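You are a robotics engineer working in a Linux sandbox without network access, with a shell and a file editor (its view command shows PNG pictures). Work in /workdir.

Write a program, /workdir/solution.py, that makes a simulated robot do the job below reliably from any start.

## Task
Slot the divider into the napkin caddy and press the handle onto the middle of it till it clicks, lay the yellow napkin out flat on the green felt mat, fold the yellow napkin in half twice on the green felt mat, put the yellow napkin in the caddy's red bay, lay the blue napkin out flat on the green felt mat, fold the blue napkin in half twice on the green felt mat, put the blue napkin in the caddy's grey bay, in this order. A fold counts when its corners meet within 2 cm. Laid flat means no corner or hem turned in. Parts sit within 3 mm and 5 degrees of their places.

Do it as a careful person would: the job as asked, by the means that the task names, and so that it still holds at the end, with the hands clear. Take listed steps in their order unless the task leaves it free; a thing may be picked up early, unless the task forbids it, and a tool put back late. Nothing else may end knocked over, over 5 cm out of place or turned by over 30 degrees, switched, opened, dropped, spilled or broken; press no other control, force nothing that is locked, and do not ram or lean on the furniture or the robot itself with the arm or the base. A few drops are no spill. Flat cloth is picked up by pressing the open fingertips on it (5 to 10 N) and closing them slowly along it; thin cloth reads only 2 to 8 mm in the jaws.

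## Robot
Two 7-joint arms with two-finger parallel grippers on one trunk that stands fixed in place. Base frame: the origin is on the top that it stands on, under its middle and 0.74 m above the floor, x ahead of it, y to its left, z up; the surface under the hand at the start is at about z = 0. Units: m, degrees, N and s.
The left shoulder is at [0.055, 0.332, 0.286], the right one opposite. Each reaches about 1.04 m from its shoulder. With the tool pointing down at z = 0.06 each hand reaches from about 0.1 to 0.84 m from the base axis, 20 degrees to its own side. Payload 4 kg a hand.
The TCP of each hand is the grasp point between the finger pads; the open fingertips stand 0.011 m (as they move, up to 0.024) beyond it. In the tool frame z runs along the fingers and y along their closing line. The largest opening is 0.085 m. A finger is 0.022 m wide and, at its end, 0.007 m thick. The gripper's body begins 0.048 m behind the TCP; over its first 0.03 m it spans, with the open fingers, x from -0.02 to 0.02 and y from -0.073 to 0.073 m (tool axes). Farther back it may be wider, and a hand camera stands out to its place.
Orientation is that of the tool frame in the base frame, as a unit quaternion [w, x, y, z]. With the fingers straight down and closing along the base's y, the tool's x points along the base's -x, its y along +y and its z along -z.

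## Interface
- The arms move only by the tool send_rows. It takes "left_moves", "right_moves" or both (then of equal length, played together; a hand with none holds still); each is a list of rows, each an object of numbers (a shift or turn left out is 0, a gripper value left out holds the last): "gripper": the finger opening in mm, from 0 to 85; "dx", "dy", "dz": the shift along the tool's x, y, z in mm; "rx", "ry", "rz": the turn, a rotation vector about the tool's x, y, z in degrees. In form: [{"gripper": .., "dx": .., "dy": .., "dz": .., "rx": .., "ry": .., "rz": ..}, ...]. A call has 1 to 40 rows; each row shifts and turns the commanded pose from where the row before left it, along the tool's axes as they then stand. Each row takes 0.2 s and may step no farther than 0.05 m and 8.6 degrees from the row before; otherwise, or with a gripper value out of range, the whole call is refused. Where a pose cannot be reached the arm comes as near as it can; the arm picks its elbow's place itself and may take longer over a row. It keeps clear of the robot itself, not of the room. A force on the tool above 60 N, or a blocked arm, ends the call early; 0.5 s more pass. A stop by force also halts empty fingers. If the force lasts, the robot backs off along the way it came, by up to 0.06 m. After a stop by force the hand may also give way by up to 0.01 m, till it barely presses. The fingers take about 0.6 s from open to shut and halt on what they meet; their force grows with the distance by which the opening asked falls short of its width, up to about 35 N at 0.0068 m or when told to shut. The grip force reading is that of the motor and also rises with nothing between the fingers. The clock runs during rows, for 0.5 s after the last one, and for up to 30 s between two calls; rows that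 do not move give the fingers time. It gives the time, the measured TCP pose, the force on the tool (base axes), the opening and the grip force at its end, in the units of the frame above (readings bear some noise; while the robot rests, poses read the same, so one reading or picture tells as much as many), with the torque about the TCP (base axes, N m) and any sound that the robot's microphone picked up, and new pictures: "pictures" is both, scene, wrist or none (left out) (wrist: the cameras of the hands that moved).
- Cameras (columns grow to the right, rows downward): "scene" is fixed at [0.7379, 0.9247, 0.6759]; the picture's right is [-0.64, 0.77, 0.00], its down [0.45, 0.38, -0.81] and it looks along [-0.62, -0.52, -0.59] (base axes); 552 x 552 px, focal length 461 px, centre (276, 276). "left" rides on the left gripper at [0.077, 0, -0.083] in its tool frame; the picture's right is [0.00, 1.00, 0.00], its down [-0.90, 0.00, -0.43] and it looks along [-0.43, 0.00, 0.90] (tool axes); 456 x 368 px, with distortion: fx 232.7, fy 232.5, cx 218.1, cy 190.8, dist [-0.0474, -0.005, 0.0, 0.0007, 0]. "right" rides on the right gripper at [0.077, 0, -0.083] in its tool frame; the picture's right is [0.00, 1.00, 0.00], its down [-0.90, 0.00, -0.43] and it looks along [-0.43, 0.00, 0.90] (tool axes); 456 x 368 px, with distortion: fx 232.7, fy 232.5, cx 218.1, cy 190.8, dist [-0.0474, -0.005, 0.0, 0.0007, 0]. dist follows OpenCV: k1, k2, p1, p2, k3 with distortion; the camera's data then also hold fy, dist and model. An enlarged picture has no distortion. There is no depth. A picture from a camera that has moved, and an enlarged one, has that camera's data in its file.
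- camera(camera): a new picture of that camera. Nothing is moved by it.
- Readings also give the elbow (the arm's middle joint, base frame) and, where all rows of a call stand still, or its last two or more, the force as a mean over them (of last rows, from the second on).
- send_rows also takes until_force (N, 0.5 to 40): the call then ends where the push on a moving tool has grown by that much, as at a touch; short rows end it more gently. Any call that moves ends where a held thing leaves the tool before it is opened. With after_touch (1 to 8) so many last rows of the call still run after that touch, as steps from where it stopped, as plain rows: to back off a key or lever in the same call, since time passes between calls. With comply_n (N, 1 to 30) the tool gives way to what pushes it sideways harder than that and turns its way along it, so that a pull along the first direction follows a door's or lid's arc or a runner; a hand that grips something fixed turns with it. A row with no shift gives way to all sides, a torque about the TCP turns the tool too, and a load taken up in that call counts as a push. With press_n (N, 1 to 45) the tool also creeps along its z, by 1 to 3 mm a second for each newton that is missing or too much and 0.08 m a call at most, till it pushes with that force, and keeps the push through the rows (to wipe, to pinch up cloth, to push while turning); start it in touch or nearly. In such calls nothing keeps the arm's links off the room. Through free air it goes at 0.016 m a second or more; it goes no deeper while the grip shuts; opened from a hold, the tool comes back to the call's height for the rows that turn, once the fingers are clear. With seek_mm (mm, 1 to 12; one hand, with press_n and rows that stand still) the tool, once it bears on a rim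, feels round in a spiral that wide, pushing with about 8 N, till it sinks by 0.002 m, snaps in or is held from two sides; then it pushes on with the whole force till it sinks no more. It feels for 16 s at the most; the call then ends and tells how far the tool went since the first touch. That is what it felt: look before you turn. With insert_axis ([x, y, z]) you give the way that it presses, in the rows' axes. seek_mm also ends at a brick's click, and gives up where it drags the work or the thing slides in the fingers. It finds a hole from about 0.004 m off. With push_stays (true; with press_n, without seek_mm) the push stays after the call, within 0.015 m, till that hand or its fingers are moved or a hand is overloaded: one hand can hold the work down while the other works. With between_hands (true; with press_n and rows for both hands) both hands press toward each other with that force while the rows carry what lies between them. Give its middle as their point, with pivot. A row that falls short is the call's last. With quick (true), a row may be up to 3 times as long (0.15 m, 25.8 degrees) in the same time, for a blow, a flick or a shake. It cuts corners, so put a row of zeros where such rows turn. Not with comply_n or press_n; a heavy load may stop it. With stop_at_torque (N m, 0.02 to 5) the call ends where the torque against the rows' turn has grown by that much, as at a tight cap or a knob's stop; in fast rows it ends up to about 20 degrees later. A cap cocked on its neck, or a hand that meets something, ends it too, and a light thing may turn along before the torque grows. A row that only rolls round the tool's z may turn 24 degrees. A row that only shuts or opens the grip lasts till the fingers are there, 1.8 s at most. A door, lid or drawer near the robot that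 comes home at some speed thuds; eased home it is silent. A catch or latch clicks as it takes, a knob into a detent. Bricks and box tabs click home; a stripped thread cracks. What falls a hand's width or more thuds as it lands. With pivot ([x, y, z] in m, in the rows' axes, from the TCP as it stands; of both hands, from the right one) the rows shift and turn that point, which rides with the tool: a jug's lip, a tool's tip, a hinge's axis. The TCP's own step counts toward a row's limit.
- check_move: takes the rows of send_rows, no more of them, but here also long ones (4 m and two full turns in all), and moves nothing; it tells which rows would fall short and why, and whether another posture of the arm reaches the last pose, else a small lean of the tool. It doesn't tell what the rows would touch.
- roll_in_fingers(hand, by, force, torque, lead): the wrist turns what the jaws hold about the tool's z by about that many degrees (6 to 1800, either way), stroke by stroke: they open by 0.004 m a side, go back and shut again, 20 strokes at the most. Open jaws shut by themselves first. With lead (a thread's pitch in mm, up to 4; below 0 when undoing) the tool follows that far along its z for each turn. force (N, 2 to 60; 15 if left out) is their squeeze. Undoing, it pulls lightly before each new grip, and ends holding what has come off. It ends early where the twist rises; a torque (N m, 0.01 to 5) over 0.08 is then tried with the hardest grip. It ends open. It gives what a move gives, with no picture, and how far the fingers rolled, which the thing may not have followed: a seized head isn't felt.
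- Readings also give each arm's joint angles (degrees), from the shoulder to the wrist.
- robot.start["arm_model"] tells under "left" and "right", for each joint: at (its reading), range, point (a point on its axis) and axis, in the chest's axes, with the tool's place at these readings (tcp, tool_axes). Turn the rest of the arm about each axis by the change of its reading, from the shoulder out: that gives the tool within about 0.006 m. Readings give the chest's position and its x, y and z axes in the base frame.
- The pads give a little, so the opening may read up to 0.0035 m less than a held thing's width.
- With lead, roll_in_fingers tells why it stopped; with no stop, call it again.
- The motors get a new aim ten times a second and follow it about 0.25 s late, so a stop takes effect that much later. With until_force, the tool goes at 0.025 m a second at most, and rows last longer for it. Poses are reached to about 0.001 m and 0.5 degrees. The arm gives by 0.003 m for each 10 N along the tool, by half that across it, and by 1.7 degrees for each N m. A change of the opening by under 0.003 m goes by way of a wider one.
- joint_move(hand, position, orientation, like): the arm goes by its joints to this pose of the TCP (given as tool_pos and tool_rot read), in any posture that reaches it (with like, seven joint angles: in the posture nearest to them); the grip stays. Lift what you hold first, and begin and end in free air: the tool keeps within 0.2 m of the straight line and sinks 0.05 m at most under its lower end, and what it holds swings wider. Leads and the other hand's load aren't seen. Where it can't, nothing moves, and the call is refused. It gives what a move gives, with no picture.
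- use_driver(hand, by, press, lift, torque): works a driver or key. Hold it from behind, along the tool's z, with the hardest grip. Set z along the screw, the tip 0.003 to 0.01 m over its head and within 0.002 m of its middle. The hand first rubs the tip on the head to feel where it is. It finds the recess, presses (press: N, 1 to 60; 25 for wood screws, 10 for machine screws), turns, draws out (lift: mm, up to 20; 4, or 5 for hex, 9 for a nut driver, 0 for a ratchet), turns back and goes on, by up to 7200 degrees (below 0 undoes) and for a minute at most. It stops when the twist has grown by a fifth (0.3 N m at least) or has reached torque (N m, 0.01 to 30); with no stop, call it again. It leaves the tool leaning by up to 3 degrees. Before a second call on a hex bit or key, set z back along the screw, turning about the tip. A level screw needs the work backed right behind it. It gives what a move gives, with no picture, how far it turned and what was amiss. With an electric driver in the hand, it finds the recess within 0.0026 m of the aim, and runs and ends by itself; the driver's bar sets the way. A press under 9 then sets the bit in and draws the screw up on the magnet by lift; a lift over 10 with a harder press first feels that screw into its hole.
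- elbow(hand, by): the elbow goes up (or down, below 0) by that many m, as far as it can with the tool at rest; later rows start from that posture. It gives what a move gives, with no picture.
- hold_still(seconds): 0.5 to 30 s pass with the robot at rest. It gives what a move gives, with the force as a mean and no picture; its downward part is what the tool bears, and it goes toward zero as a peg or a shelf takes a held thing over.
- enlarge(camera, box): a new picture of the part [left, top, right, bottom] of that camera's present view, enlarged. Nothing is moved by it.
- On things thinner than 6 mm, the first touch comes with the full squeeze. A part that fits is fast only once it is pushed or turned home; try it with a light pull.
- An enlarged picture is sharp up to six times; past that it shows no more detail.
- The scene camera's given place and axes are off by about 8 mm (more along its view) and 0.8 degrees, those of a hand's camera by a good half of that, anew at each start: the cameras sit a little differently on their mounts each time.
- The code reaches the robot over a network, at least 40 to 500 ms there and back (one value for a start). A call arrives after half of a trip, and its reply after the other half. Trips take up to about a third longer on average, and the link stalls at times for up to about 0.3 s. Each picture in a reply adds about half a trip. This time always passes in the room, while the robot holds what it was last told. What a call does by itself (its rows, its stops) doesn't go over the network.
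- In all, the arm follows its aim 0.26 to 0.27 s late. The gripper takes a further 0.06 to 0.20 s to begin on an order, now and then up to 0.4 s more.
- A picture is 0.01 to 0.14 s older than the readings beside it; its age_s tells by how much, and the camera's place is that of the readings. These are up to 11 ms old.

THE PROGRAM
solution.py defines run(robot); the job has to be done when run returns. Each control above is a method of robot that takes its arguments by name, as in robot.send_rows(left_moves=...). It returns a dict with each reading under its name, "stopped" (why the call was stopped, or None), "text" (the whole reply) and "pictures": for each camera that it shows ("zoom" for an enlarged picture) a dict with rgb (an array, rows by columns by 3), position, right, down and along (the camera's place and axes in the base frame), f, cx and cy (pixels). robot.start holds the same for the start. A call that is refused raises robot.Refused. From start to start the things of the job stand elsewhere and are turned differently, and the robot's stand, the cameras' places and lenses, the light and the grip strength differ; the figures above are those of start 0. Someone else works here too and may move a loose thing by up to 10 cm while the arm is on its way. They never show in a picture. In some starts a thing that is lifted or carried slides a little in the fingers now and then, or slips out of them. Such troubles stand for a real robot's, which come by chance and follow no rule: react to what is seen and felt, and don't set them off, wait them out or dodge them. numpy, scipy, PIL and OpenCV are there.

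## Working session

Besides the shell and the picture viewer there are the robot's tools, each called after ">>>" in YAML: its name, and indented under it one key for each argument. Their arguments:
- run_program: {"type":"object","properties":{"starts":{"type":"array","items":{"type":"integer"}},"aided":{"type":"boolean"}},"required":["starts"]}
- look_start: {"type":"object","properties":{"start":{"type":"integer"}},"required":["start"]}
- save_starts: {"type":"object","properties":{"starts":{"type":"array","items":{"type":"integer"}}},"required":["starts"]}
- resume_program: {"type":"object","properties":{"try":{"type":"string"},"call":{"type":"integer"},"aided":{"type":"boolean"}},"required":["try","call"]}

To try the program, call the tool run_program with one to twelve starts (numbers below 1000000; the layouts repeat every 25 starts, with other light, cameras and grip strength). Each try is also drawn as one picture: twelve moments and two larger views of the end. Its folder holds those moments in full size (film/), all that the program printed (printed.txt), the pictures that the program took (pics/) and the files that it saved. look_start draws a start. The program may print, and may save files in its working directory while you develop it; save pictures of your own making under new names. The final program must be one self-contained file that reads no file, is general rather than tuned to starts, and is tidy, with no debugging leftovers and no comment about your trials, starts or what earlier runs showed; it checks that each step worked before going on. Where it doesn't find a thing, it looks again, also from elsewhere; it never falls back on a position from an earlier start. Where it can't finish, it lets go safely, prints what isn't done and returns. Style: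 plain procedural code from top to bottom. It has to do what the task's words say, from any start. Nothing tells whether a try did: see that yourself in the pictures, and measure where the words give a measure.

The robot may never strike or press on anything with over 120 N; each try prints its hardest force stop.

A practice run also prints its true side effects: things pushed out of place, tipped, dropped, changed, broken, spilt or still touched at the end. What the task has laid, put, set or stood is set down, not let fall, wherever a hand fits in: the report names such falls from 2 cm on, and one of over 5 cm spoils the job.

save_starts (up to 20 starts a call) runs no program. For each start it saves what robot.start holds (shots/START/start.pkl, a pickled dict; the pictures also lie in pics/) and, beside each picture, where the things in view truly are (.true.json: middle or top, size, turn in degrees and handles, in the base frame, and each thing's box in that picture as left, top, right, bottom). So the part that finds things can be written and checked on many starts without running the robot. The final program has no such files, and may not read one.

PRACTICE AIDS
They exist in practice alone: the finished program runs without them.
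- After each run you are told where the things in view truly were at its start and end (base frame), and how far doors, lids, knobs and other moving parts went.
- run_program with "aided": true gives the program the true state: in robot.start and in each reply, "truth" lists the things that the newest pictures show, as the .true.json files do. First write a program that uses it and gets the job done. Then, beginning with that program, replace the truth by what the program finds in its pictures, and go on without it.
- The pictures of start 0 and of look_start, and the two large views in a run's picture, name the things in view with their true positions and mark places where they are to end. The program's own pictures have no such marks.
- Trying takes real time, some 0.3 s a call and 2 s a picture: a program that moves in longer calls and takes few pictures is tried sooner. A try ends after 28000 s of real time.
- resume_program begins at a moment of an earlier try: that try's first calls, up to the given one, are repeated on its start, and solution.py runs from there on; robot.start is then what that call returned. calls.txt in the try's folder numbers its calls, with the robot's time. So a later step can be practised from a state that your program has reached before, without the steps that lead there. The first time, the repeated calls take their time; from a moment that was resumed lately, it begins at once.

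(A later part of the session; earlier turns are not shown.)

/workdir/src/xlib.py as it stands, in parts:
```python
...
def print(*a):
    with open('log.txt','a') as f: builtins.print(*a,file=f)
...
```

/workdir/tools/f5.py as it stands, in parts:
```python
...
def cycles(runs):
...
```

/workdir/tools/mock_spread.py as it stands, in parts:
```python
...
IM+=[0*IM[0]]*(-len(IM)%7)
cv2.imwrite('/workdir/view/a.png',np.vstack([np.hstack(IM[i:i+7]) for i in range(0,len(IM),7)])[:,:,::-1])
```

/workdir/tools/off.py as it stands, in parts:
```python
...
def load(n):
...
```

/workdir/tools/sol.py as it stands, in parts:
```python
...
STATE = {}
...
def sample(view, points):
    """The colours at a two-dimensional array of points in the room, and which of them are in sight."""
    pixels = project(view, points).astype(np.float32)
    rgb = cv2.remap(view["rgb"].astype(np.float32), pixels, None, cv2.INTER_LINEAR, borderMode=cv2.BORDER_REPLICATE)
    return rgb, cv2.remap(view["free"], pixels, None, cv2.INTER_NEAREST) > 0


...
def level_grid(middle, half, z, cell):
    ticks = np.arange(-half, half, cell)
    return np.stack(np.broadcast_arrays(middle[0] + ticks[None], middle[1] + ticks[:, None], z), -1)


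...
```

```bash
cd /workdir && cat src/60_spread.py
```

```text
# ---------------------------------------------------------------- laying a napkin out flat

PINCH_MM = 44
LAYING_SLACK = [(18, 22, 22)] * 4 + [(18, 22, 18)] * 2


def stages(ways, first, last=None):
    return {hand: way[first:last] for hand, way in ways.items()}


def press_down(hands, press):
    for _ in range(5):
        send({hand: [{"dz": 0.0}] * 3 for hand in hands}, press_n=press)
        if all(STATE["reply"][hand + "_contact_force"][2] > 0.6 * press for hand in hands):
            return
    raise Setback("the fingertips felt no table")


def touch_down(ways, width, press):
    """Come down from the second stance of each way to the first, and press there; a hand without a way keeps aside."""
    travel({hand: ways[hand][1] if hand in ways else REST[hand] for hand in HANDS}, grip=width, settle=0)
    move({hand: [way[0] + np.r_[up * UP, 0, 0, 0] for up in (0.03, 0.003)] for hand, way in ways.items()}, step=0.02, settle=1)
    press_down(ways, press)


def check_hold(hands):
    for hand in hands:
        if opening(hand) < 0.0006:
            raise Setback(f"the {hand} hand has no cloth")


def pinch(ways, width=PINCH_MM):
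    """Press the open fingertips on the cloth and shut them along it; a hand that gets too little tries again, wider and harder."""
    def shut(hands, mm, press):
        rows = [{"gripper": float(left)} for left in np.linspace(mm, 0, round(mm / 12) + 1)[1:]] + [{"dz": 0.0}]
        send(dict.fromkeys(hands, rows), press_n=press)

    touch_down(ways, width, 6)
    shut(ways, width, 6)
    empty = [hand for hand in ways if opening(hand) < 0.0014]
    if empty:
        dev_log("NOTE", "again", *[opening(h) for h in empty])  # DEV
        set_grip(empty, 10, 0)
        shift(empty, 0.015 * UP, step=0.005, grip=(10, width + 12))
        move({hand: [ways[hand][0] + np.r_[0.002 * UP, 0, 0, 0]] for hand in empty}, step=0.005, settle=1)
        press_down(empty, 9)
        shut(empty, width + 12, 9)
    check_hold(ways)


def let_go(ways, width=28):
    """Open a little and leave the cloth by these ways."""
    set_grip(ways, width)
    move(ways, step=0.018, settle=0)


def flat_middle():
    """Where the flat napkin's middle belongs: on the mat, and with its corners clear of the left column."""
    mat, column = STATE["mat"][0], STATE["shoulder"]["left"]
    return np.array([max(mat[0] + 0.015, column[0] + 0.19), np.clip(column[1] + 0.058, mat[1] - 0.033, mat[1])])


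def laying_stances(span, way, skew, yaws):
    """Both hands' stances from holding the cloth up to leaving it, drawn along x (way: +1 or -1) over the mat."""
    mat, home = STATE["mat"][0], flat_middle()
    depth = np.interp(span, (0.25, 0.3), (0.25, 0.22))
    if way < 0:
        start, end, low = STATE["front"] + 0.032, max(home[0] - 0.105, mat[0] + 0.165 - depth), depth - 0.03
    else:
        start, end, low = home[0] - 0.095, STATE["front"] - 0.021, depth - 0.002
    y = home[1] - 0.005 - max(0, 0.122 - span / 2)
    path = ((start, depth + 0.04), (start, low), ((start + end) / 2, low / 2 + 0.015 * way), (end - way * 0.04, 0.03), (end, 0.012), (end + 0.005, 0.08))
    return {hand: [stance((x + max(0, sign * skew), y + sign * np.sqrt(span ** 2 - skew ** 2) / 2), z, yaws[hand]) for x, z in path]
            for hand, sign in (("left", 1), ("right", -1))}


def plan_pair(points, body, skew, flawed):
    """The ways on which two hands pinch these points (left, right), lift the napkin and lay it down; skew sets the left ahead.

    A flawed napkin is turned over, so that what was tucked under comes to lie on top.
    """
    line, middle = points[0] - points[1], np.mean(points, 0)
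    swing, span = wrap(90 - np.degrees(skew / 0.3) - heading(line)), np.linalg.norm(line) - 0.012
    if abs(swing) > 115 or span < 0.09:
        return np.inf, None
    by_front = (body - middle) @ toward(heading(line) - 90) < 0
    way = 1 if skew == 0 and by_front != flawed else -1
    wanted = laying_stances(span, way, skew, dict.fromkeys(HANDS, heading(line) + swing))
    hang = (wanted["left"][0] + wanted["right"][0])[:2] / 2
    for hand, point, sign in zip(HANDS, points, (1, -1)):
        wanted[hand][:0] = [stance(point, MAT_TOP, heading(line))] + [
            stance(middle + k * (hang - middle) + sign * span / 2 * toward(heading(line) + k * swing), z, heading(line) + k * swing)
            for k, z in ((0, 0.09), (0.45, 0.24))]
    cost, ways = fit_ways(wanted, [(10, 18, 0), (12, 20, 10), (18, 22, 22)] + LAYING_SLACK)
    return cost + abs(swing) / 60, lambda: spread_by_pair(ways, way, skew, flawed)


def spread_by_pair(ways, way, skew, tug):
    """Lift the napkin by two points, draw it taut (with a tug, to free a caught hem) and lay it down. Gives its middle and the way it trails."""
    pinch(ways)
    move(stages(ways, 1, 4), step=0.03)
    check_hold(HANDS)
    line = (present("left") - present("right"))[:3]
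    slack = (0.3 if skew or tug else 0.245) - np.linalg.norm(line)
    if slack > 0.02 and abs(force_on("left")[1] - force_on("right")[1]) < 3:
        shift(["left"], slack * unit(line), step=0.0025, until_force=4.5 if tug else 2, settle=0)
        span = np.linalg.norm((present("left") - present("right"))[:3]) - 0.008
        ways = fit_ways(laying_stances(span, way, skew, {hand: ways[hand][3][3] for hand in HANDS}), LAYING_SLACK, (0,))[1] or ways
    dev_snap("hang", np.r_[(ways["left"][-6] + ways["right"][-6])[:2] / 2, 0.16], 0.2)  # DEV
    check_hold(HANDS)
    move(stages(ways, -6, -1), step=0.025)
    check_hold(HANDS)
    let_go(stages(ways, -1))
    return (ways["left"][-2] + ways["right"][-2])[:2] / 2 - (0.11 * way, 0), np.array([-way, 0])


def plan_trail(hand, tip):
    """The way on which one hand lifts the napkin clear by a tip and trails it out."""
    grasp, mat, sign = stance(tip["grasp"], MAT_TOP, heading(tip["inward"])), STATE["mat"][0], 1 if hand == "left" else -1
    end = np.array([mat[0] / 2 + 0.19, mat[1] - 0.07 + sign * 0.2])
    twist = np.clip(wrap(-90 * sign - grasp[3]), -70, 70)
    wanted = [grasp, at_height(grasp, 0.12)] + [stance(end - (0, sign * back), z, grasp[3] + twist)
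                                                for back, z in ((0.2, 0.36), (0.4, 0.36), (0.21, 0.17), (0.05, 0.025), (0, 0.012), (0, 0.08))]
    cost, ways = fit_ways({hand: wanted}, [(20, 20, 0), (25, 20, 20)] + [(40, 30, 30)] * 3 + [(40, 20, 20)] * 3)
    return cost, lambda: trail(ways, end, np.array([0, -sign]))


def trail(ways, end, back):
    """Gives the napkin's middle and the way it trails."""
    pinch(ways)
    move(stages(ways, 1, 4), step=0.035, settle=3)
    check_hold(ways)
    move(stages(ways, 4, -1), step=0.03)
    check_hold(ways)
    let_go(stages(ways, -1))
    return end + 0.17 * back, back


def moves_for(napkin, tips, spot, tangled):
    """The moves that may open the napkin further: their worth, the points they pinch, and their planners.

    Trailed by any tip, a heap ends in one of its own corners. Laid down by the far end and a point
    beside that corner, it shows a whole hem in one layer. Laid down by that hem, it lies open.
    Where a spot is given, the hem that is nearest to it is worth most. A tangle is pulled apart by its ends.
    """
    line, body, moves = napkin["outline"], napkin["middle"], []

    def pair(worth, a, b, skew):
        flawed = tangled or spot is not None
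        worth *= 1 if spot is None else np.interp(np.linalg.norm((a + b) / 2 - spot), (0.06, 0.2), (5, 1))
        moves.append((worth, [a, b], [lambda: plan_pair([a, b], body, skew, flawed), lambda: plan_pair([b, a], body, -skew, flawed)]))

    for tip in tips:
        moves.append((0.2 * tip["score"], [tip["grasp"]], [lambda hand=hand, tip=tip: plan_trail(hand, tip) for hand in HANDS]))
        far = max(tips, key=lambda other: np.linalg.norm(other["at"] - tip["at"]))
        axis = far["at"] - tip["at"]
        pair(tangled * np.interp(np.linalg.norm(axis), (0.15, 0.26), (0.2, 0.25)), tip["grasp"], far["grasp"], 0.04)
        for side in (1, -1):
            beside = line[(tip["index"] + side * 75) % len(line)]
            aside = abs((beside - tip["at"]) @ toward(heading(axis) + 90))
            worth = tip["score"] * np.interp(np.linalg.norm(axis), (0.26, 0.31), (0, 1)) * np.interp(aside, (0.015, 0.06), (0.2, 0.35))
            worth *= napkin["area"] < 0.8 * SIDE ** 2
            pair(worth, beside + 0.016 * inward_at(napkin, beside) + 0.008 * unit(axis), far["grasp"], 0.06)
        for other in tips:
            hem, chord = np.roll(line, -tip["index"], 0)[:(other["index"] - tip["index"]) % len(line)], other["at"] - tip["at"]
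            worth = np.interp(np.linalg.norm(chord), (0.205, 0.255, 0.283, 0.3), (0, 1, 1, 0))
            worth *= np.interp(np.abs((hem - tip["at"]) @ toward(heading(chord) + 90)).max(initial=0), (0.018, 0.04), (1, 0))
            worth *= np.interp([tip["angle"], other["angle"]], (52, 74, 115, 150), (0, 1, 1, 0.5)).prod()
            pair(1.3 * worth * np.sqrt(tip["score"] * other["score"]), tip["grasp"], other["grasp"], 0)
    return moves


def open_up(napkin, memory, spot):
    """Make the most promising move that is within reach."""
    tips = tips_of(napkin)
    if tips and memory["trailed"] is not None:
        max(tips, key=lambda tip: tip["at"] @ memory["trailed"])["score"] = 1.0

    def free(point):
        return (clearance(np.r_[point, 0]) > 0.035 and point[0] < STATE["front"] - 0.013
                and np.linalg.norm(napkin["others"] - point, axis=1).min(initial=1) > 0.033)

    def repeats(points):
        return sum(len(tried) == len(points) and np.abs(np.subtract(tried, points)).max() < 0.025 for tried in memory["tried"][-3:])

    tangled = [len(points) for points in memory["tried"][-2:]] == [1, 1] and np.ptp(napkin["outline"], axis=0).max() < 0.28
    moves = [(worth * 0.4 ** repeats(points), points, planners)
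             for worth, points, planners in moves_for(napkin, tips, spot, tangled) if worth > 0 and all(map(free, points))]
    for worth, points, planners in sorted(moves, key=lambda entry: -entry[0])[:14]:
        cost, act = min((planner() for planner in planners), key=lambda plan: plan[0])
        dev_log("choice", worth, points, cost)  # DEV
        if cost < 60:
            dev_napkin("pick", napkin, DEV["colour"], points, tips)  # DEV
            memory["tried"].append(points)
            near, trailed = act()
            memory.update(near=near, trailed=trailed, slides=0)
            return
    raise Setback("no tip of the napkin is within reach")


def square_round_napkin(napkin):
    """The corners of the square that the napkin would fill if it lay flat, and how far and where the cloth falls short of it."""
    line = napkin["outline"][::4]

    def misses(x):
        beyond = np.abs((line - x[:2]) @ turn("z", 500 * x[2])[:2, :2]).max(1) - SIDE / 2
        return np.r_[beyond, np.repeat(np.maximum(beyond, 0), 3)]

    middle, _, angle = cv2.minAreaRect((line * 1000).astype(np.float32))
    x = least_squares(misses, np.r_[np.array(middle) / 1000, angle / 500], loss="soft_l1", f_scale=0.002).x
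    square = x[:2] + SIDE / np.sqrt(2) * toward(500 * x[2] + np.arange(45, 360, 90)).T
    rim = np.linspace(square, np.roll(square, -1, 0), 20).reshape(-1, 2)
    gaps = np.linalg.norm(rim[:, None] - np.r_[napkin["outline"], napkin["others"]], axis=2).min(1)
    bare = (gaps > 0.7 * gaps.max()) & (np.linalg.norm(rim - rim[gaps.argmax()], axis=1) < 0.08)
    return square, gaps.max(), rim[bare].mean(0)


def plan_slide(paths, yaws):
    stops = ((0, 0.06), (0, MAT_TOP), (1, MAT_TOP), (1, 0.06))
    return min((fit_ways({hand: [stance(path[i], z, yaw) for i, z in stops] for hand, path in paths.items()}, [(40, 20, 15)] * 4)
                for yaw in yaws), key=lambda plan: plan[0])


def slide(plans, press, holding=None):
    """Press the fingertips down and draw them along the table, by the cheapest of these plans; one hand may be holding still."""
    cost, ways = min(plans, key=lambda plan: plan[0])
    dev_log("slide", cost, press)  # DEV
    if ways is None:
        raise Setback("that part of the napkin is out of reach")
    touch_down({hand: way[1::-1] for hand, way in ways.items()}, 0, press)
    if holding:
        send({holding: [{"dz": 0.0}] * 4}, press_n=3 * press, push_stays=True)
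    move({hand: [present(hand, way[1][3]) + way[2] - way[1]] for hand, way in ways.items() if hand != holding},
         step=0.007, press_n=press, settle=0)
    move(stages(ways, 3), step=0.02, settle=0)


def well_inside(napkin, point):
    """The place nearest to a point where the shut fingertips stand wholly on the cloth and over the table."""
    inner = cv2.erode(napkin["mask"].astype(np.uint8), cv2.getStructuringElement(cv2.MORPH_ELLIPSE, (37, 27)))
    inner = napkin["origin"] + CELL * np.argwhere(inner)[:, ::-1]
    inner = inner[inner[:, 0] < STATE["front"] - 0.018]
    return inner[np.linalg.norm(inner - point, axis=1).argmin()]


def stroke_out(napkin, bare):
    """Hold the napkin down with one hand, and with the other stroke a turned-in flap out toward the place that it leaves bare."""
    crease = napkin["outline"][np.linalg.norm(napkin["outline"] - bare, axis=1).argmin()]
    out = -inward_at(napkin, crease)
    path = crease - (0.008 + 0.5 * np.linalg.norm(bare - crease)) * out, bare + 0.025 * out
    hand, sign = ("left", 1) if bare[1] > napkin["middle"][1] else ("right", -1)
    hold = well_inside(napkin, crease - 0.07 * out - (0, sign * 0.16))
    dev_napkin("stroke", napkin, DEV["colour"], [*path, hold], [])  # DEV
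    slide([plan_slide({hand: path, OTHER[hand]: (hold, hold)}, heading(out) + np.array([90, 0]))], 3, OTHER[hand])


def smooth(napkin, square):
    """Draw the napkin to or fro by two corners, spreading them: wrinkles come out, and what is tucked under rolls out behind."""
    home = flat_middle()
    stops = {-1: home[0] - SIDE / 2 + 0.016, 1: STATE["front"] - 0.018}
    way = 1 if square[:, 0].mean() < (stops[1] + stops[-1]) / 2 else -1
    starts = [well_inside(napkin, square[np.argmax(square @ (way, sign))]) for sign in (1, -1)]
    span = np.linalg.norm(starts[0] - starts[1])
    span += np.clip(0.6 * (SIDE - 0.023 - span), 0, 0.03)
    dev_napkin("slide", napkin, DEV["colour"], [*square, *starts], [])  # DEV
    side = home[1] - SIDE / 2 + 0.013
    slide([plan_slide({"left": (starts[0], (stops[way], side + span)), "right": (starts[1], (stops[way], side))}, (0, 90))], 3.5)


def flatten_once(napkin, memory):
    """Give the napkin's corners if it lies flat on the mat, or else make one move toward that."""
    square, gap, bare = square_round_napkin(napkin)
    share = napkin["area"] / SIDE ** 2
    dev_log("share", share, "gap", gap, "off", beyond_mat(square).max(), "whole", napkin["whole"])  # DEV
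    slides, on_mat = memory["slides"], beyond_mat(square).max() < 0.012
    if gap < np.interp(slides, (1, 4), (0.007, 0.009)) and share > 0.93 and on_mat and slides:
        dev_napkin("flat", napkin, DEV["colour"], square, [])  # DEV
        return square
    if gap > 0.075 or share < 0.62 or slides >= (6 if gap < 0.012 else 5 if gap < 0.045 else 3) + (not on_mat):
        # A flaw that sliding has not cured is lifted by the hem beside it and by the hem across from it, in turn.
        beside = 2 * square.mean(0) - bare if memory["lifts"] % 2 else bare
        memory["lifts"] += slides > 0
        open_up(napkin, memory, beside if slides and share > 0.78 else None)
        return None
    memory.update(slides=slides + 1, trailed=None, near=flat_middle() + (0.02, 0))
    if slides in (2, 3) and 0.009 < gap < 0.045 and flat_middle()[0] - SIDE / 2 + 0.012 < bare[0] < STATE["front"] - 0.016:
        memory["slides"] = 4
        stroke_out(napkin, bare)
    else:
        smooth(napkin, square)
    return None
```

```bash
cd /workdir && cat tools/f5.py; ls runs | cut -c1-3 | uniq -c | tail -n 25 | tr '\n' ' '; python3 tools/f5.py 074 075 076 077 078 079 080 081 082 083 084 085 086 087 093 2>/dev/null | sort -k2,2 -s
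```

```text
import sys,pickle,re,glob; sys.path.insert(0,'/workdir/tools')
from mock import *
DEV['offline']=1
def nap_at(r,n,name,c):
    STATE.update(pickle.load(open(r+'/state_%03d.pkl'%n,'rb')))
    v=pickle.load(open(glob.glob(r+'/v/%03d_*'%n)[0],'rb'));return napkin_in(v,name.split()[0],c.mean(0)[:2]/1000)
def cycles(runs):
  for run in runs:
   for r in sorted(glob.glob('/workdir/runs/%s*'%run)):
    flats=[int(f.split('/')[-1].split('_')[0]) for f in glob.glob(r+'/d/*_flat.png')];cur=None
    for l in open(r+'/log.txt'):
        m=re.match(r'\[(\d+) \d+s\] TRUTH  (\w+ napkin) (\[\[.*?\]\])',l)
        if m:
            c=np.array(eval(m.group(3)))*1000;n=int(m.group(1))
            if n in flats:
                if cur: yield cur
                k=np.argsort(-c[:,1]);L,R=(sorted(p,key=lambda k:c[k,0]) for p in (k[:2],k[2:]));o=[L[0],L[1],R[1],R[0]]
                cur={'r':r,'id':r.split('start')[-1]+m.group(2)[0],'name':m.group(2),'cls':'eo'[o[0]%2],'flat':(n,c[o])}
        m=re.search(r'NOTE (F1|F2|PU|BAY|H|L)\b',l)
        if m and cur: cur.setdefault(m.group(1),(n,c[o]))
    if cur: yield cur
def skew_of(nap):
    sq,gap,_=square_round_napkin(nap);a=wrap(heading(sq[1]-sq[0]),90);P=(nap['outline']-sq.mean(0))@turn('z',a)[:2,:2]*1000
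    fit=lambda ax,s:np.polyfit(*(lambda q:(q[:,1-ax]/137,q[:,ax]-s*137.5))(P[(s*P[:,ax]>120)&(abs(P[:,1-ax])<115)]),1)[0]
    return sum(fit(a,s) for a in (0,1) for s in (1,-1))/2
if __name__=='__main__':
  rows=[]
  for c in cycles(sys.argv[1:]):
    if 'F1' not in c: continue
    s=skew_of(nap_at(c['r'],c['flat'][0],c['name'],c['flat'][1]));f=c['F1'][1]
    t='%s %s s%4.1f z%2d %2d %2d %2d|F1 L %3d,%3d R %3d,%3d'%(c['id'],c['cls'],s,*c['flat'][1][:,2],*(f[0]-f[1])[:2],*(f[3]-f[2])[:2])
    for k in ('F2','BAY'):
        if k in c:
            d=c[k][1];mx=max(np.linalg.norm(a-b) for a in d for b in d);d=d-d[2]*[1,1,0]
            if k=='BAY': d=np.c_[d[:,1],-d[:,0],d[:,2]]
            t+='|%s %2d '%(k,mx)+' '.join('%3d,%3d,%2d'%tuple(p) for p in d[[0,1,3]])
    rows.append((s,t))
  for _,t in sorted(rows): print(t)
      1 069       1 070      12 071      12 072      12 073      12 074      12 075       1 076       1 077       1 078       1 079       1 080       1 081       1 082       1 083       1 084       1 085      12 086      12 087       1 088       1 089       1 090       1 091       1 092      12 093 991y e s-4.1 z 4  3  4  4|F1 L  -3,  2 R   3,  2|F2 11 -10,  4, 9  -4,  4, 9  -4,  3, 4|BAY 14 -13,  5,12  -5,  6,12  -4,  4, 7
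902y e s-4.1 z 4  4  4  4|F1 L   5,  3 R   8,  0|F2 18 -11,  5,17 -11, -1,15 -18,  1,13|BAY 12 -11,  4,11 -11,  1,10 -12,  3, 8
1001y e s-4.0 z 8  4  4  4|F1 L  10,  2 R   6,  2|F2 13  -3,  9, 9  -3,  3, 6 -12,  6, 4|BAY 22  15,-16,13  10,-10, 8  18, -5, 7
964y e s-3.8 z 4  4  4  4|F1 L   5,  4 R  10,  5|F2 10  -2,  2, 5  -2, -2, 5 -10,  2, 4|BAY 13  -4,  8, 7  -1,  3, 7 -12,  6, 7
982y e s-3.7 z 4  4  4 14|F1 L   2, -1 R   5,  3|F2 36  -1, -4, 5  -7,-30, 6  -7,  6, 4|BAY 33  -4, -1, 8  -8,-24,11 -13,  9, 7
970y e s-3.3 z 9 16  4 10|F1 L  19,  7 R  10,  8|F2 17   4,  6,12   2,  3, 4 -11,  6, 4|BAY 19   1,  7,15  -1,  6, 7 -16, 11, 7
939y e s-2.6 z 4  4  8  4|F1 L   4,  3 R   7,  1|F2 12  -3,  0, 7  -6, -3, 6 -12,  3, 5
945y e s-2.5 z13 15  4  8|F1 L  18,  3 R   9,  0|F2 17  -2, -5,16  -1, -6, 5 -12,  3, 4|BAY 22  -5, -5,20  -4, -5, 8 -19,  6, 7
983y e s-1.9 z 8 12  4 17|F1 L  14,  2 R  11, -2|F2  8  -5,  2,11  -3, -1, 5  -7,  1, 4|BAY 14  -8,  3,19  -4,  0, 7  -7,  1, 7
900y e s-1.7 z 4  4  8  7|F1 L   4,  9 R   8,  1|F2 18  -7,  7,10  -6,  2, 9 -17,  7, 4|BAY 19  -7,  6,15  -6,  4,14 -17,  9, 7
905y e s-1.6 z 4  3  4  4|F1 L   3,  8 R   8,  1|F2 12  -4,  1, 5  -2, -8, 5 -11,  1, 4|BAY 15  -5,  0, 8  -2, -8, 8 -15,  0, 7
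980y e s-1.6 z 4  3  4  4|F1 L  -2, 11 R   1, -3|F2 16  -9,  3, 6  -1,-11, 9   1, -4, 5|BAY 13  -9,  3,11  -1, -8,13  -2, -2,10
921y e s-1.5 z 4  4  4  5|F1 L   8,  0 R  10,  4|F2 27  -6, 13, 4 -11, 12, 4 -25, 12, 4|BAY 26  -6, 14, 7  -9, 14, 7 -23, 14, 7
1000y e s-1.5 z 7  4  4  4|F1 L  -1, 11 R   1,  3|F2 13  -7,  5,12   0, -5, 9   4, -1, 8|BAY 12   3, -5,13  -2,  1,10  -1,  5, 7
995y e s-1.3 z 9 15  4 16|F1 L  10,  2 R   6, -4|F2 15 -10, -6,14  -4, -5, 5  -6,  2, 4|BAY 16 -11, -2,19  -4, -3, 9  -7,  3, 7
929y e s-1.3 z 4  6  4 15|F1 L   8,  0 R  12,  2|F2 15   0, -2, 7  -4, -4, 5 -14,  5, 4|BAY 20   0, -1,11  -2, -1, 8 -17, 10, 7
962y e s-1.1 z 4  4  3 12|F1 L   1,  8 R   7, -1|F2 13  -6,  1, 7   1,-10, 7  -4, -1, 4|BAY 13 -10,  1,12   2, -5,11  -5, -1, 7
969y e s-1.1 z 4  3  6  4|F1 L   3,  5 R   5,  0|F2  6  -3,  5, 7  -2, -1, 7  -4, -1, 4|BAY  7  -4,  6,11  -2,  1, 9  -4,  0, 7
975y e s-1.0 z10 13  4 10|F1 L  20,  2 R   6,  1|F2 16  -5,  8,16  -8,  5, 4 -13,  7, 4|BAY 20  -6,  7,20  -9,  6, 7 -20,  2, 7
987y e s-0.7 z10  4  4  4|F1 L  10,  7 R   9, -1|F2 11  -2,  1,12  -2, -8, 6 -10, -2, 4|BAY 21   9,-12,10   5, -3, 7  21, -4, 7
932y e s-0.5 z 4 12  4  6|F1 L   9,  1 R   6,  1|F2 11  -6,  0, 6  -7, -1, 5 -11,  3, 4|BAY 20  -8,  2,11  -9,  2, 8 -19,  8, 7
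924y e s 0.4 z 4  4  4  4|F1 L   3,  8 R   4,  1|F2 13  -2,  2,13   0, -8,14  -5, -1, 4|BAY 13  -3,  2,17  -2, -6,17  -6,  2, 7
989y e s 0.4 z 9 21  7 10|F1 L  17,  9 R   5,  1|F2 16  -7,  3,19   1, -2, 6  -5,  0, 4|BAY 30  -8,  4,32   1,  4,21 -10,-12, 6
938y o s-3.5 z 7  4  4  7|F1 L   6, 13 R  -4,  3|F2 15  -4,  1, 7   3,-12, 6   1,  3, 4|BAY 22  -5,  8,13  -1, -2, 8  -5,-14, 7
903y o s-3.4 z 6  4  3  4|F1 L   3,  3 R   5, -2|F2 12  -8,  7,11  -4,  2, 8  -8,  2, 4|BAY 15  -9, 11,14  -3,  4,12  -9,  5, 7
978y o s-3.2 z 4  4  5  6|F1 L   3,  6 R   0,  0|F2  9  -6,  3, 6   1, -3, 5  -4,  0, 4|BAY  8  -6,  3,11   1, -2,10  -3,  1, 7
988y o s-3.2 z 4  4  4  4|F1 L  -6,  5 R -13,-14|F2 18  -6, 12, 6   4,  8, 5   5, -3, 4|BAY 21 -10, 17,10   1, 11,10   2, -1, 7
984y o s-2.6 z 4  3  4  4|F1 L -10, 11 R -14,-16|F2 19   5,  8, 5  19, -1, 4   4,  0, 4|BAY 16   7, 11,10  16,  0, 7   1, -3, 7
909y o s-2.5 z 4  3  8  8|F1 L  -7, 74 R -23, 23
993y o s-2.3 z 4  4  6  4|F1 L -16,  5 R  -9,-27|F2 32  -9,  7, 8  10,  1,12   9,-20, 4|BAY 35 -15, 14,16   5,  3, 9   0,-17, 7
940y o s-2.2 z 4  4  4  7|F1 L  -1,  7 R   0, -2|F2  9  -2,  7, 7   4,  0, 9   0,  2, 4|BAY 12  -6,  6,10   2,  2,11 -10,  2, 7
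973y o s-2.2 z 4  6  2 12|F1 L   5,  4 R   0, -1|F2  9  -7,  2, 6   0, -4, 6  -4,  1, 4|BAY 14  -1, 11,19   3,  5,17   0,  1, 8
990y o s-2.0 z 4  4  4  4|F1 L   0,  8 R  -5, -2|F2  6   0,  2, 7   3, -4, 8   2, -1, 4|BAY 19  -4,-19, 1  -1, -8, 4  -1, -1, 1
965y o s-2.0 z10  4  4  4|F1 L   1,  7 R  -2,  5|F2 16  -9, 13, 9  -1,  4, 4  -4,  8, 4|BAY 19  -8, 17,13   0, 10, 7  -8,  9, 7
977y o s-1.5 z 4  4  4  4|F1 L   0, 11 R   1,  2
911y o s-1.5 z 4  4 13  4|F1 L   1, 12 R   2,  2|F2 25 -12, 22, 6  -8,  8,11 -13, 16, 4|BAY 27 -17, 21, 8  -5,  8,14 -18, 15, 7
979y o s-0.1 z16  9 19  8|F1 L -273, -6 R -271, -9
908y o s-0.0 z 4  4  4  4|F1 L  -1, 13 R  -3,  1|F2 27  -1, 15, 4  -3,  5,10 -12, 25, 4|BAY 38  -3, 16, 7  -2,  8,11 -22, 32, 7
979y o s-0.0 z16  9 19  8|F1 L -273, -5 R -271, -7
979y o s 0.2 z16  9 19  8|F1 L -273, -5 R -271, -8
979y o s 0.2 z16  9 20  8|F1 L -273, -4 R -271, -7
966y o s 0.4 z14  9  3  4|F1 L   5, 13 R  -3, -2|F2 19 -11,  3,17   0, -8, 5   1, -1, 4|BAY 20 -10,  4,24  -1, -3, 8  -2,  1, 7
968y o s 0.4 z 4  4  4  4|F1 L -14, 73 R -27,  2
992y o s 1.4 z 4  4  4  4|F1 L  -8,  9 R   1,  2|F2 14  -4,  2, 4   4, -8,10  -1,  0, 4|BAY 13  -8,  4, 7  -1, -6,13  -1,  0, 7
944y o s 1.8 z 4  3 10  4|F1 L  -2, 15 R  -6, -1|F2 15  -7,  7, 4   2, -5, 9   2,  2, 5|BAY 13 -10,  7, 8  -1, -3,11  -2,  3, 7
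971y o s 2.3 z 4  4  9  4|F1 L -27, 75 R -33,-17
974y o s 2.5 z 4  6  4  4|F1 L   1,  7 R  -4,  0|F2  9  -6,  2, 4  -1, -5, 6   3,  0, 4|BAY 18   0, -1,18   2, -2,13  -6,-14, 7
942y o s 3.0 z 4  6  4  4|F1 L  -7,  8 R  -7, -5|F2 12  -2,  2, 7   7, -6, 6   2,  2, 4|BAY 149  -2,  1,10   8, -5, 7 -141,-22, 9
967y o s 3.4 z 4  4  4  4|F1 L  -1,  5 R  -6,  0|F2  8  -5,  7, 6   2,  2, 6   1,  4, 4|BAY 24  -6, 15,26   0,  6,20 -16,  3, 7
994y o s 3.8 z 4  4  6  4|F1 L  -8, 18 R -12,  1|F2 24  -1, 10, 4  15, -8, 5   9,  3, 4|BAY 27 -12, 13, 7   9, -4, 8   4,  6, 7
```

```bash
cd /workdir && cat src/50_cloth.py; cat src/90_dev.py
```

```text
# ---------------------------------------------------------------- seeing a napkin

CELL = 0.001
SIDE, FIRST_STRIPE = 0.275, 0.034
NAPKINS = ("yellow", "blue")


def beyond_mat(points):
    """How far points lie beyond the mat's edge; below 0 they are on it."""
    middle, axes = STATE["mat"]
    return (np.abs((np.asarray(points)[..., :2] - middle[:2]) @ axes[:2, :2]) - MAT_HALF[:2]).max(-1)


def hull_mask(view, points, grid):
    """Which cells of a level grid lie behind the convex body round these points, as seen by a camera."""
    return sample(dict(view, free=outline_mask(view, points)), grid)[1]


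def napkin_in(view, colour, middle, half=0.3, z=MAT_TOP + 0.002, within=None):
    """The napkin as seen from above: picture, mask and outline (anticlockwise, a point each mm), or None.

    It is sought between the points given as within, or else outside the caddy.
    """
    grid = level_grid(middle, half, z, CELL)
    rgb, seen = sample(view, grid)
    caddy = np.concatenate([corners_of(box[:2], box[2] + 0.003) for box in STATE["obstacles"]])
    seen &= ~hull_mask(view, caddy, grid) if within is None else hull_mask(view, within, grid)
    smooth = cv2.GaussianBlur(rgb, (0, 0), 0.8)
    dyed = opened(coloured(smooth, colour) & seen, 1)
    body = largest(opened(closed(dyed, 5), 3))
    if body.sum() < 2500:
        return None
    near = cv2.dilate(body.astype(np.uint8), disc(8)) > 0
    mask = closed(dyed & near, 5)
    felt = opened(coloured(smooth, "felt") & seen, 2)
    if felt.sum() > 500:
        on_mat = beyond_mat(grid) < -0.004
        light = on_mat & near & seen & (smooth[..., 0] > 1.7 * np.median(smooth[felt][:, 0])) & closed(mask, 12)
        mask = (mask & ~on_mat) | closed((dyed & near) | light, 2)
    mask = ndimage.binary_fill_holes(largest(opened(mask, 1)))
    contour = max(cv2.findContours(mask.astype(np.uint8), cv2.RETR_EXTERNAL, cv2.CHAIN_APPROX_NONE)[0], key=len)[::-1, 0]
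    line = ndimage.gaussian_filter1d(grid[contour[:, 1], contour[:, 0], :2], 1.2, axis=0, mode="wrap")
    length = np.r_[0, np.cumsum(np.linalg.norm(np.diff(line, axis=0), axis=1))]
    outline = np.stack([np.interp(np.arange(0, length[-1], CELL), length, c) for c in line.T], 1)
    tint = np.subtract(*chroma(smooth))
    hidden = cv2.erode(seen.astype(np.uint8), disc(3), borderValue=0) == 0
    others = opened(coloured(smooth, NAPKINS[colour == "yellow"]) | coloured(smooth, "teal"), 3) & seen
    return {"rgb": rgb, "mask": mask, "origin": grid[0, 0, :2], "outline": outline, "middle": grid[mask][:, :2].mean(0),
            "area": mask.sum() * CELL ** 2, "hidden": hidden, "whole": (mask & hidden).sum() < 12, "eye": view["pos"],
            "paleness": 1 - tint / np.median(tint[mask]), "others": grid[others][::20, :2]}


def cell_of(napkin, xy):
    return np.clip(np.round((np.asarray(xy) - napkin["origin"]) / CELL).astype(int), 0, len(napkin["mask"]) - 1)


def value_at(napkin, name, xy):
    cell = cell_of(napkin, xy)
    return napkin[name][cell[..., 1], cell[..., 0]]


def inward_at(napkin, point):
    """The way from a point of the outline into the cloth."""
    cloth = napkin["origin"] + 2 * CELL * np.argwhere(napkin["mask"][::2, ::2])[:, ::-1]
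    return unit(cloth[np.linalg.norm(cloth - point, axis=1) < 0.04].mean(0) - point)


def tips_of(napkin):
    """The outline's convex points, each with its chance of being one of the napkin's own corners.

    The stripes keep farther from a corner than from any other point of the hem.
    """
    line = napkin["outline"]

    def bend(span):
        ahead, behind = np.roll(line, -span, 0) - line, line - np.roll(line, span, 0)
        return wrap(np.degrees(np.arctan2(ahead[:, 1], ahead[:, 0]) - np.arctan2(behind[:, 1], behind[:, 0])))

    inner = cv2.erode(napkin["mask"].astype(np.uint8), disc(4)) > 0
    stripes = napkin["origin"] + CELL * np.argwhere(inner & (napkin["paleness"] > 0.3))[:, ::-1]
    sharp = bend(6) + bend(16)
    tips = []
    for i in np.flatnonzero((sharp == ndimage.maximum_filter1d(sharp, 21, mode="wrap")) & (sharp > 55)):
        sides = [unit(line[(i + 24 * way) % len(line)] - line[(i + 4 * way) % len(line)]) for way in (1, -1)]
        angle = np.degrees(np.arccos(np.clip(sides[0] @ sides[1], -1, 1)))
        plain = np.linalg.norm(stripes - line[i], axis=1).min(initial=0.04)
        chance = np.interp(plain, (0.018, 0.027), (0.15, 0.65)) * np.interp(sharp[i], (70, 140), (0.15, 1))
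        inward = inward_at(napkin, line[i])
        # Fingers that stand half on the mat's edge get a poor hold.
        grasps = [line[i] + (np.interp(angle, (50, 80), (0.031, 0.025)) + more) * inward for more in (0, 0.006, 0.012, 0.018)]
        grasp = min(grasps, key=lambda point: -0.002 < beyond_mat(point) < 0.016)
        if not value_at(napkin, "hidden", line[i]):
            tips.append({"at": line[i], "index": i, "inward": inward, "angle": angle, "score": chance, "grasp": grasp})
    return tips


def look_at_napkin(colour, near=None):
    """Look down on the napkin with the hand that is better placed; search for it if it is not near the given point."""
    middle, yaw, looks = STATE["mat"][0][:2], 0, 0
    for lookout in middle + np.array([[0, -0.2], [0, -0.2], [0.05, 0], [0.05, -0.4], [-0.15, -0.3], [0.05, 0.1], [0.05, 0]]):
        if near is None:
            travel(REST, grip=85)
            napkin = napkin_in(snapshot("scene"), colour, middle - (0.1, 0.15), 0.38)
            near = lookout if napkin is None else napkin["middle"]
        hand = "left" if near[1] > 0.27 else "right"
        napkin = napkin_in(look_down(hand, near, 0.46 if hand == "left" else 0.38, yaw), colour, near)
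        if napkin is None:
            near = None
            continue
        low, high, looks = napkin["outline"].min(0) - 0.02, napkin["outline"].max(0) + 0.02, looks + 1
        if napkin["whole"] or looks > 1:
            box = [[x, y, 0] for x in (low[0], high[0]) for y in (low[1], high[1])]
            return napkin_in(close_up(hand, box), colour, (low + high) / 2) or napkin
        near, yaw = (low + high) / 2, 90 * (high - low)[::-1].argmax() * (-1 if hand == "left" else 1)
    raise Setback(f"the {colour} napkin is not in sight")


# ---------------------------------------------------------------- DEV
import pickle, os, time, traceback, sys
np.set_printoptions(precision=4, suppress=True, linewidth=220)
DEV = {"n": 0, "calls": 0, "truth": {}, "t0": time.time()}
def dev_log(*a):
    if DEV.get("offline"):
        if DEV["offline"] > 1: print(*a)
        return
    with open("log.txt", "a") as f: print("[%d %.0fs]" % (DEV["calls"], STATE["reply"]["t"]), *[round(float(x), 4) if isinstance(x, (float, np.floating)) else x for x in a], file=f)
def dev_view(view):
    DEV["n"] += 1
    view["id"] = "%03d_%s_%s" % (DEV["calls"], view["camera"], sys._getframe(2).f_code.co_name)
    view["truth"] = dict(DEV["truth"]); view["mat"] = STATE.get("mat"); view["caddy"] = STATE.get("caddy")
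    os.makedirs("v", exist_ok=True)
    pickle.dump(view, open("v/%s.pkl" % view["id"], "wb"))
def dev_img(name, rgb):
    if DEV.get("offline"): DEV["img"] = rgb; return
    os.makedirs("d", exist_ok=True)
    cv2.imwrite("d/%03d_%s.png" % (DEV["calls"], name), np.clip(rgb, 0, 255).astype(np.uint8)[:, :, ::-1])
def dev_snap(name, p, half=0.2, camera="scene"):
    p = np.r_[p, 0][:3]
    v = close_up(camera, [p + half * np.array(d) for d in np.r_[np.eye(3), -np.eye(3)]])
    im = v["rgb"].copy()
    for n, t in DEV["truth"].items():
        if n.endswith("napkin"):
            for i, u in enumerate(project(v, t["own_corners"]).astype(int)):
                cv2.circle(im, tuple(map(int, u)), 3, (255, 0, 0), 1); cv2.putText(im, str(i), (int(u[0]) + 4, int(u[1]) - 4), 0, 0.45, (255, 0, 0))
    dev_img(name, im)
def dev_truth(name, tag=""):
    t = DEV["truth"].get(name)
    if t:
        dev_log("TRUTH", tag, name, *[t[k] for k in ("own_corners", "lies_open", "top_z", "centre", "yaw", "tilt") if k in t])
    return t
def dev_mark(tag):
    dev_log("MARK", tag, "real", round(time.time() - DEV["t0"]))
    pickle.dump({k: v for k, v in STATE.items() if k != "robot"}, open("state_%03d.pkl" % DEV["calls"], "wb"))
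class DevRobot:
    def __init__(self, robot):
        self.r = robot; self.start = robot.start; self.Refused = robot.Refused
        DEV["truth"].update({t["name"]: t for t in robot.start.get("truth", [])})
    def __getattr__(self, name):
        def call(**kw):
            r = getattr(self.r, name)(**kw); DEV["calls"] += 1
            DEV["truth"].update({t["name"]: t for t in r.get("truth", [])})
            if "t" in r:
                hs = [h for h in HANDS if h + "_moves" in kw or kw.get("hand") == h]
                st = [f.name for f in traceback.extract_stack()[:-1] if f.filename.endswith("solution.py") and f.name not in ("send", "play", "run")]
                extra = {k: r[k] for k in r if not k.startswith(("left_", "right_", "chest", "stopped")) and "allow" not in k and k not in ("text", "t", "truth", "pictures")}
                with open("calls.log", "a") as f:
                    print(DEV["calls"], r["t"], ">".join(st[-3:]), [len(v) for k, v in kw.items() if k.endswith("moves")][:1], {k: v for k, v in kw.items() if not k.endswith("moves")} or "",
                          *["%s %s w%.1f F%s j%d/%d" % (h[0].upper(), ",".join("%.1f" % (1000 * x) for x in r[h + "_tool_pos"]), ",".join("%.1f" % x for x in r[h + "_contact_force"]) and 1000 * r[h + "_grip_width"], ",".join("%.1f" % x for x in r[h + "_contact_force"]), r[h + "_joint angles"][1], r[h + "_joint angles"][2]) for h in hs], (r["stopped"] or "")[:110], extra or "", file=f)
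            return r
        return call
def dev_resume(robot):
    """Restore the state that was saved at the moment this run resumes from."""
    import glob
    if robot.start.get("t", 1) == 0: return False
    for f in sorted(glob.glob("/workdir/runs/*/state_*.pkl"), reverse=True):
        s = pickle.load(open(f, "rb"))
        if -0.3 < robot.start["t"] - s["reply"]["t"] < 6 and all(np.allclose(s["reply"][h + "_joint angles"], robot.start[h + "_joint angles"], atol=0.8) for h in HANDS):
            STATE.update(s); STATE.setdefault("front", s["mat"][0][0] + 0.223); STATE.update(robot=robot, reply=robot.start); DEV["calls"] = int(f[-7:-4]); dev_log("RESUMED", f); return True
    raise SystemExit("no state %s" % {k: v for k, v in robot.start.items() if k == "t" or "joint" in k})
def dev_napkin(name, nap, colour, picks=(), tips=None, truth=None):
    im = np.clip(nap["rgb"] * 1.4, 0, 255).astype(np.uint8).copy()
    px = lambda p: tuple(int(v) for v in cell_of(nap, np.asarray(p)[:2]))
    for p in nap["outline"][::4]: im[px(p)[::-1]] = (255, 255, 255)
    for t in tips if tips is not None else tips_of(nap):
        cv2.circle(im, px(t["at"]), 2, (0, 255, 255), 1)
        cv2.putText(im, "%d" % (100 * t["score"] if "score" in t else t["angle"]), px(t["at"] - 0.018 * t["inward"] + [-0.008, 0.004]), 0, 0.38, (0, 255, 255))
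    t = (truth or DEV["truth"]).get(colour + " napkin")
    for i, c in enumerate(t["own_corners"] if t else []):
        cv2.circle(im, px(c), 4, (255, 0, 0), 1); cv2.putText(im, str(i), px(np.array(c) + [0.005, -0.003, 0]), 0, 0.45, (255, 0, 0))
    for p in picks: cv2.drawMarker(im, px(p), (255, 0, 255), cv2.MARKER_TILTED_CROSS, 8, 2)
    c = np.clip(cell_of(nap, (nap["outline"].min(0) + nap["outline"].max(0)) / 2), 200, max(200, len(im) - 200))
    dev_img(name, im[c[1] - 200:c[1] + 200, c[0] - 200:c[0] + 200])
def dev_tips(tag, hands=HANDS, half=0.05):
    for h in hands:
        p, r = measured(h); dev_snap(tag + h[0], p + 0.024 * r[:, 2] + 0.015 * r[:, 0], half, h)
def dev_fit(name, views, pose, share):
    dev_log("fit", name, pose[0], round(heading(pose[1][:, 0]), 2), "tilt", round(np.degrees(pose[1][2, 0]), 2), round(share, 2))
    for j, v in enumerate(views):
        im = np.clip(v["rgb"] * 1.3, 0, 255).astype(np.uint8)
        for (i, w, line, sights, count), miss in zip(*DEV["seen"]):
            if w is v:
                a, b = project(v, pose[0] + line @ pose[1].T)
                for u in (a, b): cv2.circle(im, tuple(int(round(x)) for x in u), 2, (0, 128, 255), 1)
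                for u, m in zip(project(v, v["pos"] + sights @ v["axes"]), miss):
                    cv2.circle(im, tuple(int(round(x)) for x in u), 1, (0, 255, 0) if abs(m) < 1.2 else (255, 0, 255), -1)
        dev_img("fit%s%d" % (name, j), im)
def dev_error():
    e = sys.exc_info()
    dev_log("ERROR", repr(e[1]), " > ".join("%s:%d" % (f.name, f.lineno) for f in traceback.extract_tb(e[2])[-5:]))
def dev_pairs(colour):
    if colour + " napkin" not in DEV["truth"]: return [0] * 6
    c = np.array(dev_truth(colour + " napkin")["own_corners"]); return sorted(int(1000 * np.linalg.norm(c[i] - c[j])) for i in range(4) for j in range(i))
def dev_look(colour, napkin, memory):
    p = dev_pairs(colour); dev_mark("look")
    if memory["stage"]:
        dev_log("NOTE", "F%d@%d" % (memory["stage"], DEV["calls"]), *(p[:2] if memory["stage"] == 1 else p[-1:])); dev_napkin("fold%d" % memory["stage"], napkin, colour, tips=[])
    if STATE["reply"]["t"] > DEV.get("until", 1e9) + 100 * bool(memory["stage"]): raise TimeoutError
def dev_bay(colour, napkin):
    if napkin is not None: dev_napkin("bay", napkin, colour, tips=[])
    dev_log("NOTE", "BAY", dev_pairs(colour)[-1]); dev_mark("look")
job = run
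def dev_overhang(colour):
    if colour + " napkin" not in DEV["truth"]: return []
    snapshot("scene"); return (1000 * (np.array(DEV["truth"][colour + " napkin"]["own_corners"])[:, 0] - STATE["front"])).astype(int)
def dev_corners(tag):
    if DEV["colour"] + " napkin" not in DEV["truth"]: return
    dev_snap("lay" + tag, [STATE["front"] - 0.03, STATE["mat"][0][1] - 0.09, 0], 0.1); c = np.array(DEV["truth"][DEV["colour"] + " napkin"]["own_corners"])
    dev_log("NOTE", tag, *["%d:%d,%d" % (i, *(1000 * (p[:2] - [STATE["front"], STATE["mat"][0][1] - 0.032]))) for i, p in enumerate(c)])
```

```bash
cd /workdir && cat tools/mont.py; cat > /tmp/v1.py <<'E'
import sys; sys.path.insert(0,'/workdir/tools')
from f5 import *
ims=[]
for c in cycles(['093']):
    if c['id'][:-1] not in sys.argv[1:] or 'F1' not in c: continue
    n,f=c['F1'];STATE.update(pickle.load(open(c['r']+'/state_%03d.pkl'%n,'rb')))
    v=pickle.load(open(glob.glob(c['r']+'/v/%03d_*'%n)[0],'rb'))
    m=f.mean(0)[:2]/1000-(0,0.066)
    g=level_grid(m,0.16,0.005,0.0006);rgb,_=sample(v,g);im=np.clip(rgb*1.25,0,255).astype(np.uint8).copy()
    for i,p in enumerate(f):
        u=((p[:2]/1000-g[0,0,:2])/0.0006).astype(int);cv2.circle(im,tuple(map(int,u)),2,(255,0,0) if i in(0,3) else (0,0,255),1)
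    im=im[120:-120];cv2.putText(im,c['id'],(5,15),0,0.5,(255,255,255));ims.append(im)
    print(v['rgb'].shape,v['pos'])
cv2.imwrite('/workdir/view/a.png',np.vstack([np.hstack(ims[i:i+2]) for i in range(0,len(ims),2)])[:,:,::-1])
E
python3 /tmp/v1.py 993 994 988 989 987 1001
```

```text
import sys,glob
from PIL import Image,ImageDraw
# usage: mont.py out cols width files...
out,cols,wd=sys.argv[1],int(sys.argv[2]),int(sys.argv[3])
fs=sys.argv[4:]
ims=[Image.open(f).convert('RGB') for f in fs]
ims=[i.resize((wd,int(i.height*wd/i.width)),Image.LANCZOS) for i in ims]
rows=[ims[i:i+cols] for i in range(0,len(ims),cols)]
hs=[max(i.height for i in r) for r in rows]
W=Image.new('RGB',(wd*min(cols,len(ims)),sum(hs)))
for k,(i,f) in enumerate(zip(ims,fs)):
    ImageDraw.Draw(i).text((2,2),(f.split('/')[1][:3]+' ' if f.startswith('runs') else '')+f.split('/')[-1][:-4],fill=(255,0,255))
    W.paste(i,(wd*(k%cols),sum(hs[:k//cols])))
W.save('/workdir/view/'+out+'.png')
(373, 456, 3) [0.4491 0.1807 0.4441]
(373, 456, 3) [0.4495 0.4659 0.4094]
(373, 456, 3) [0.4459 0.1954 0.4433]
(373, 456, 3) [0.4503 0.1882 0.4499]
(373, 456, 3) [0.4823 0.3308 0.4416]
(373, 456, 3) [0.4522 0.4686 0.4079]
```

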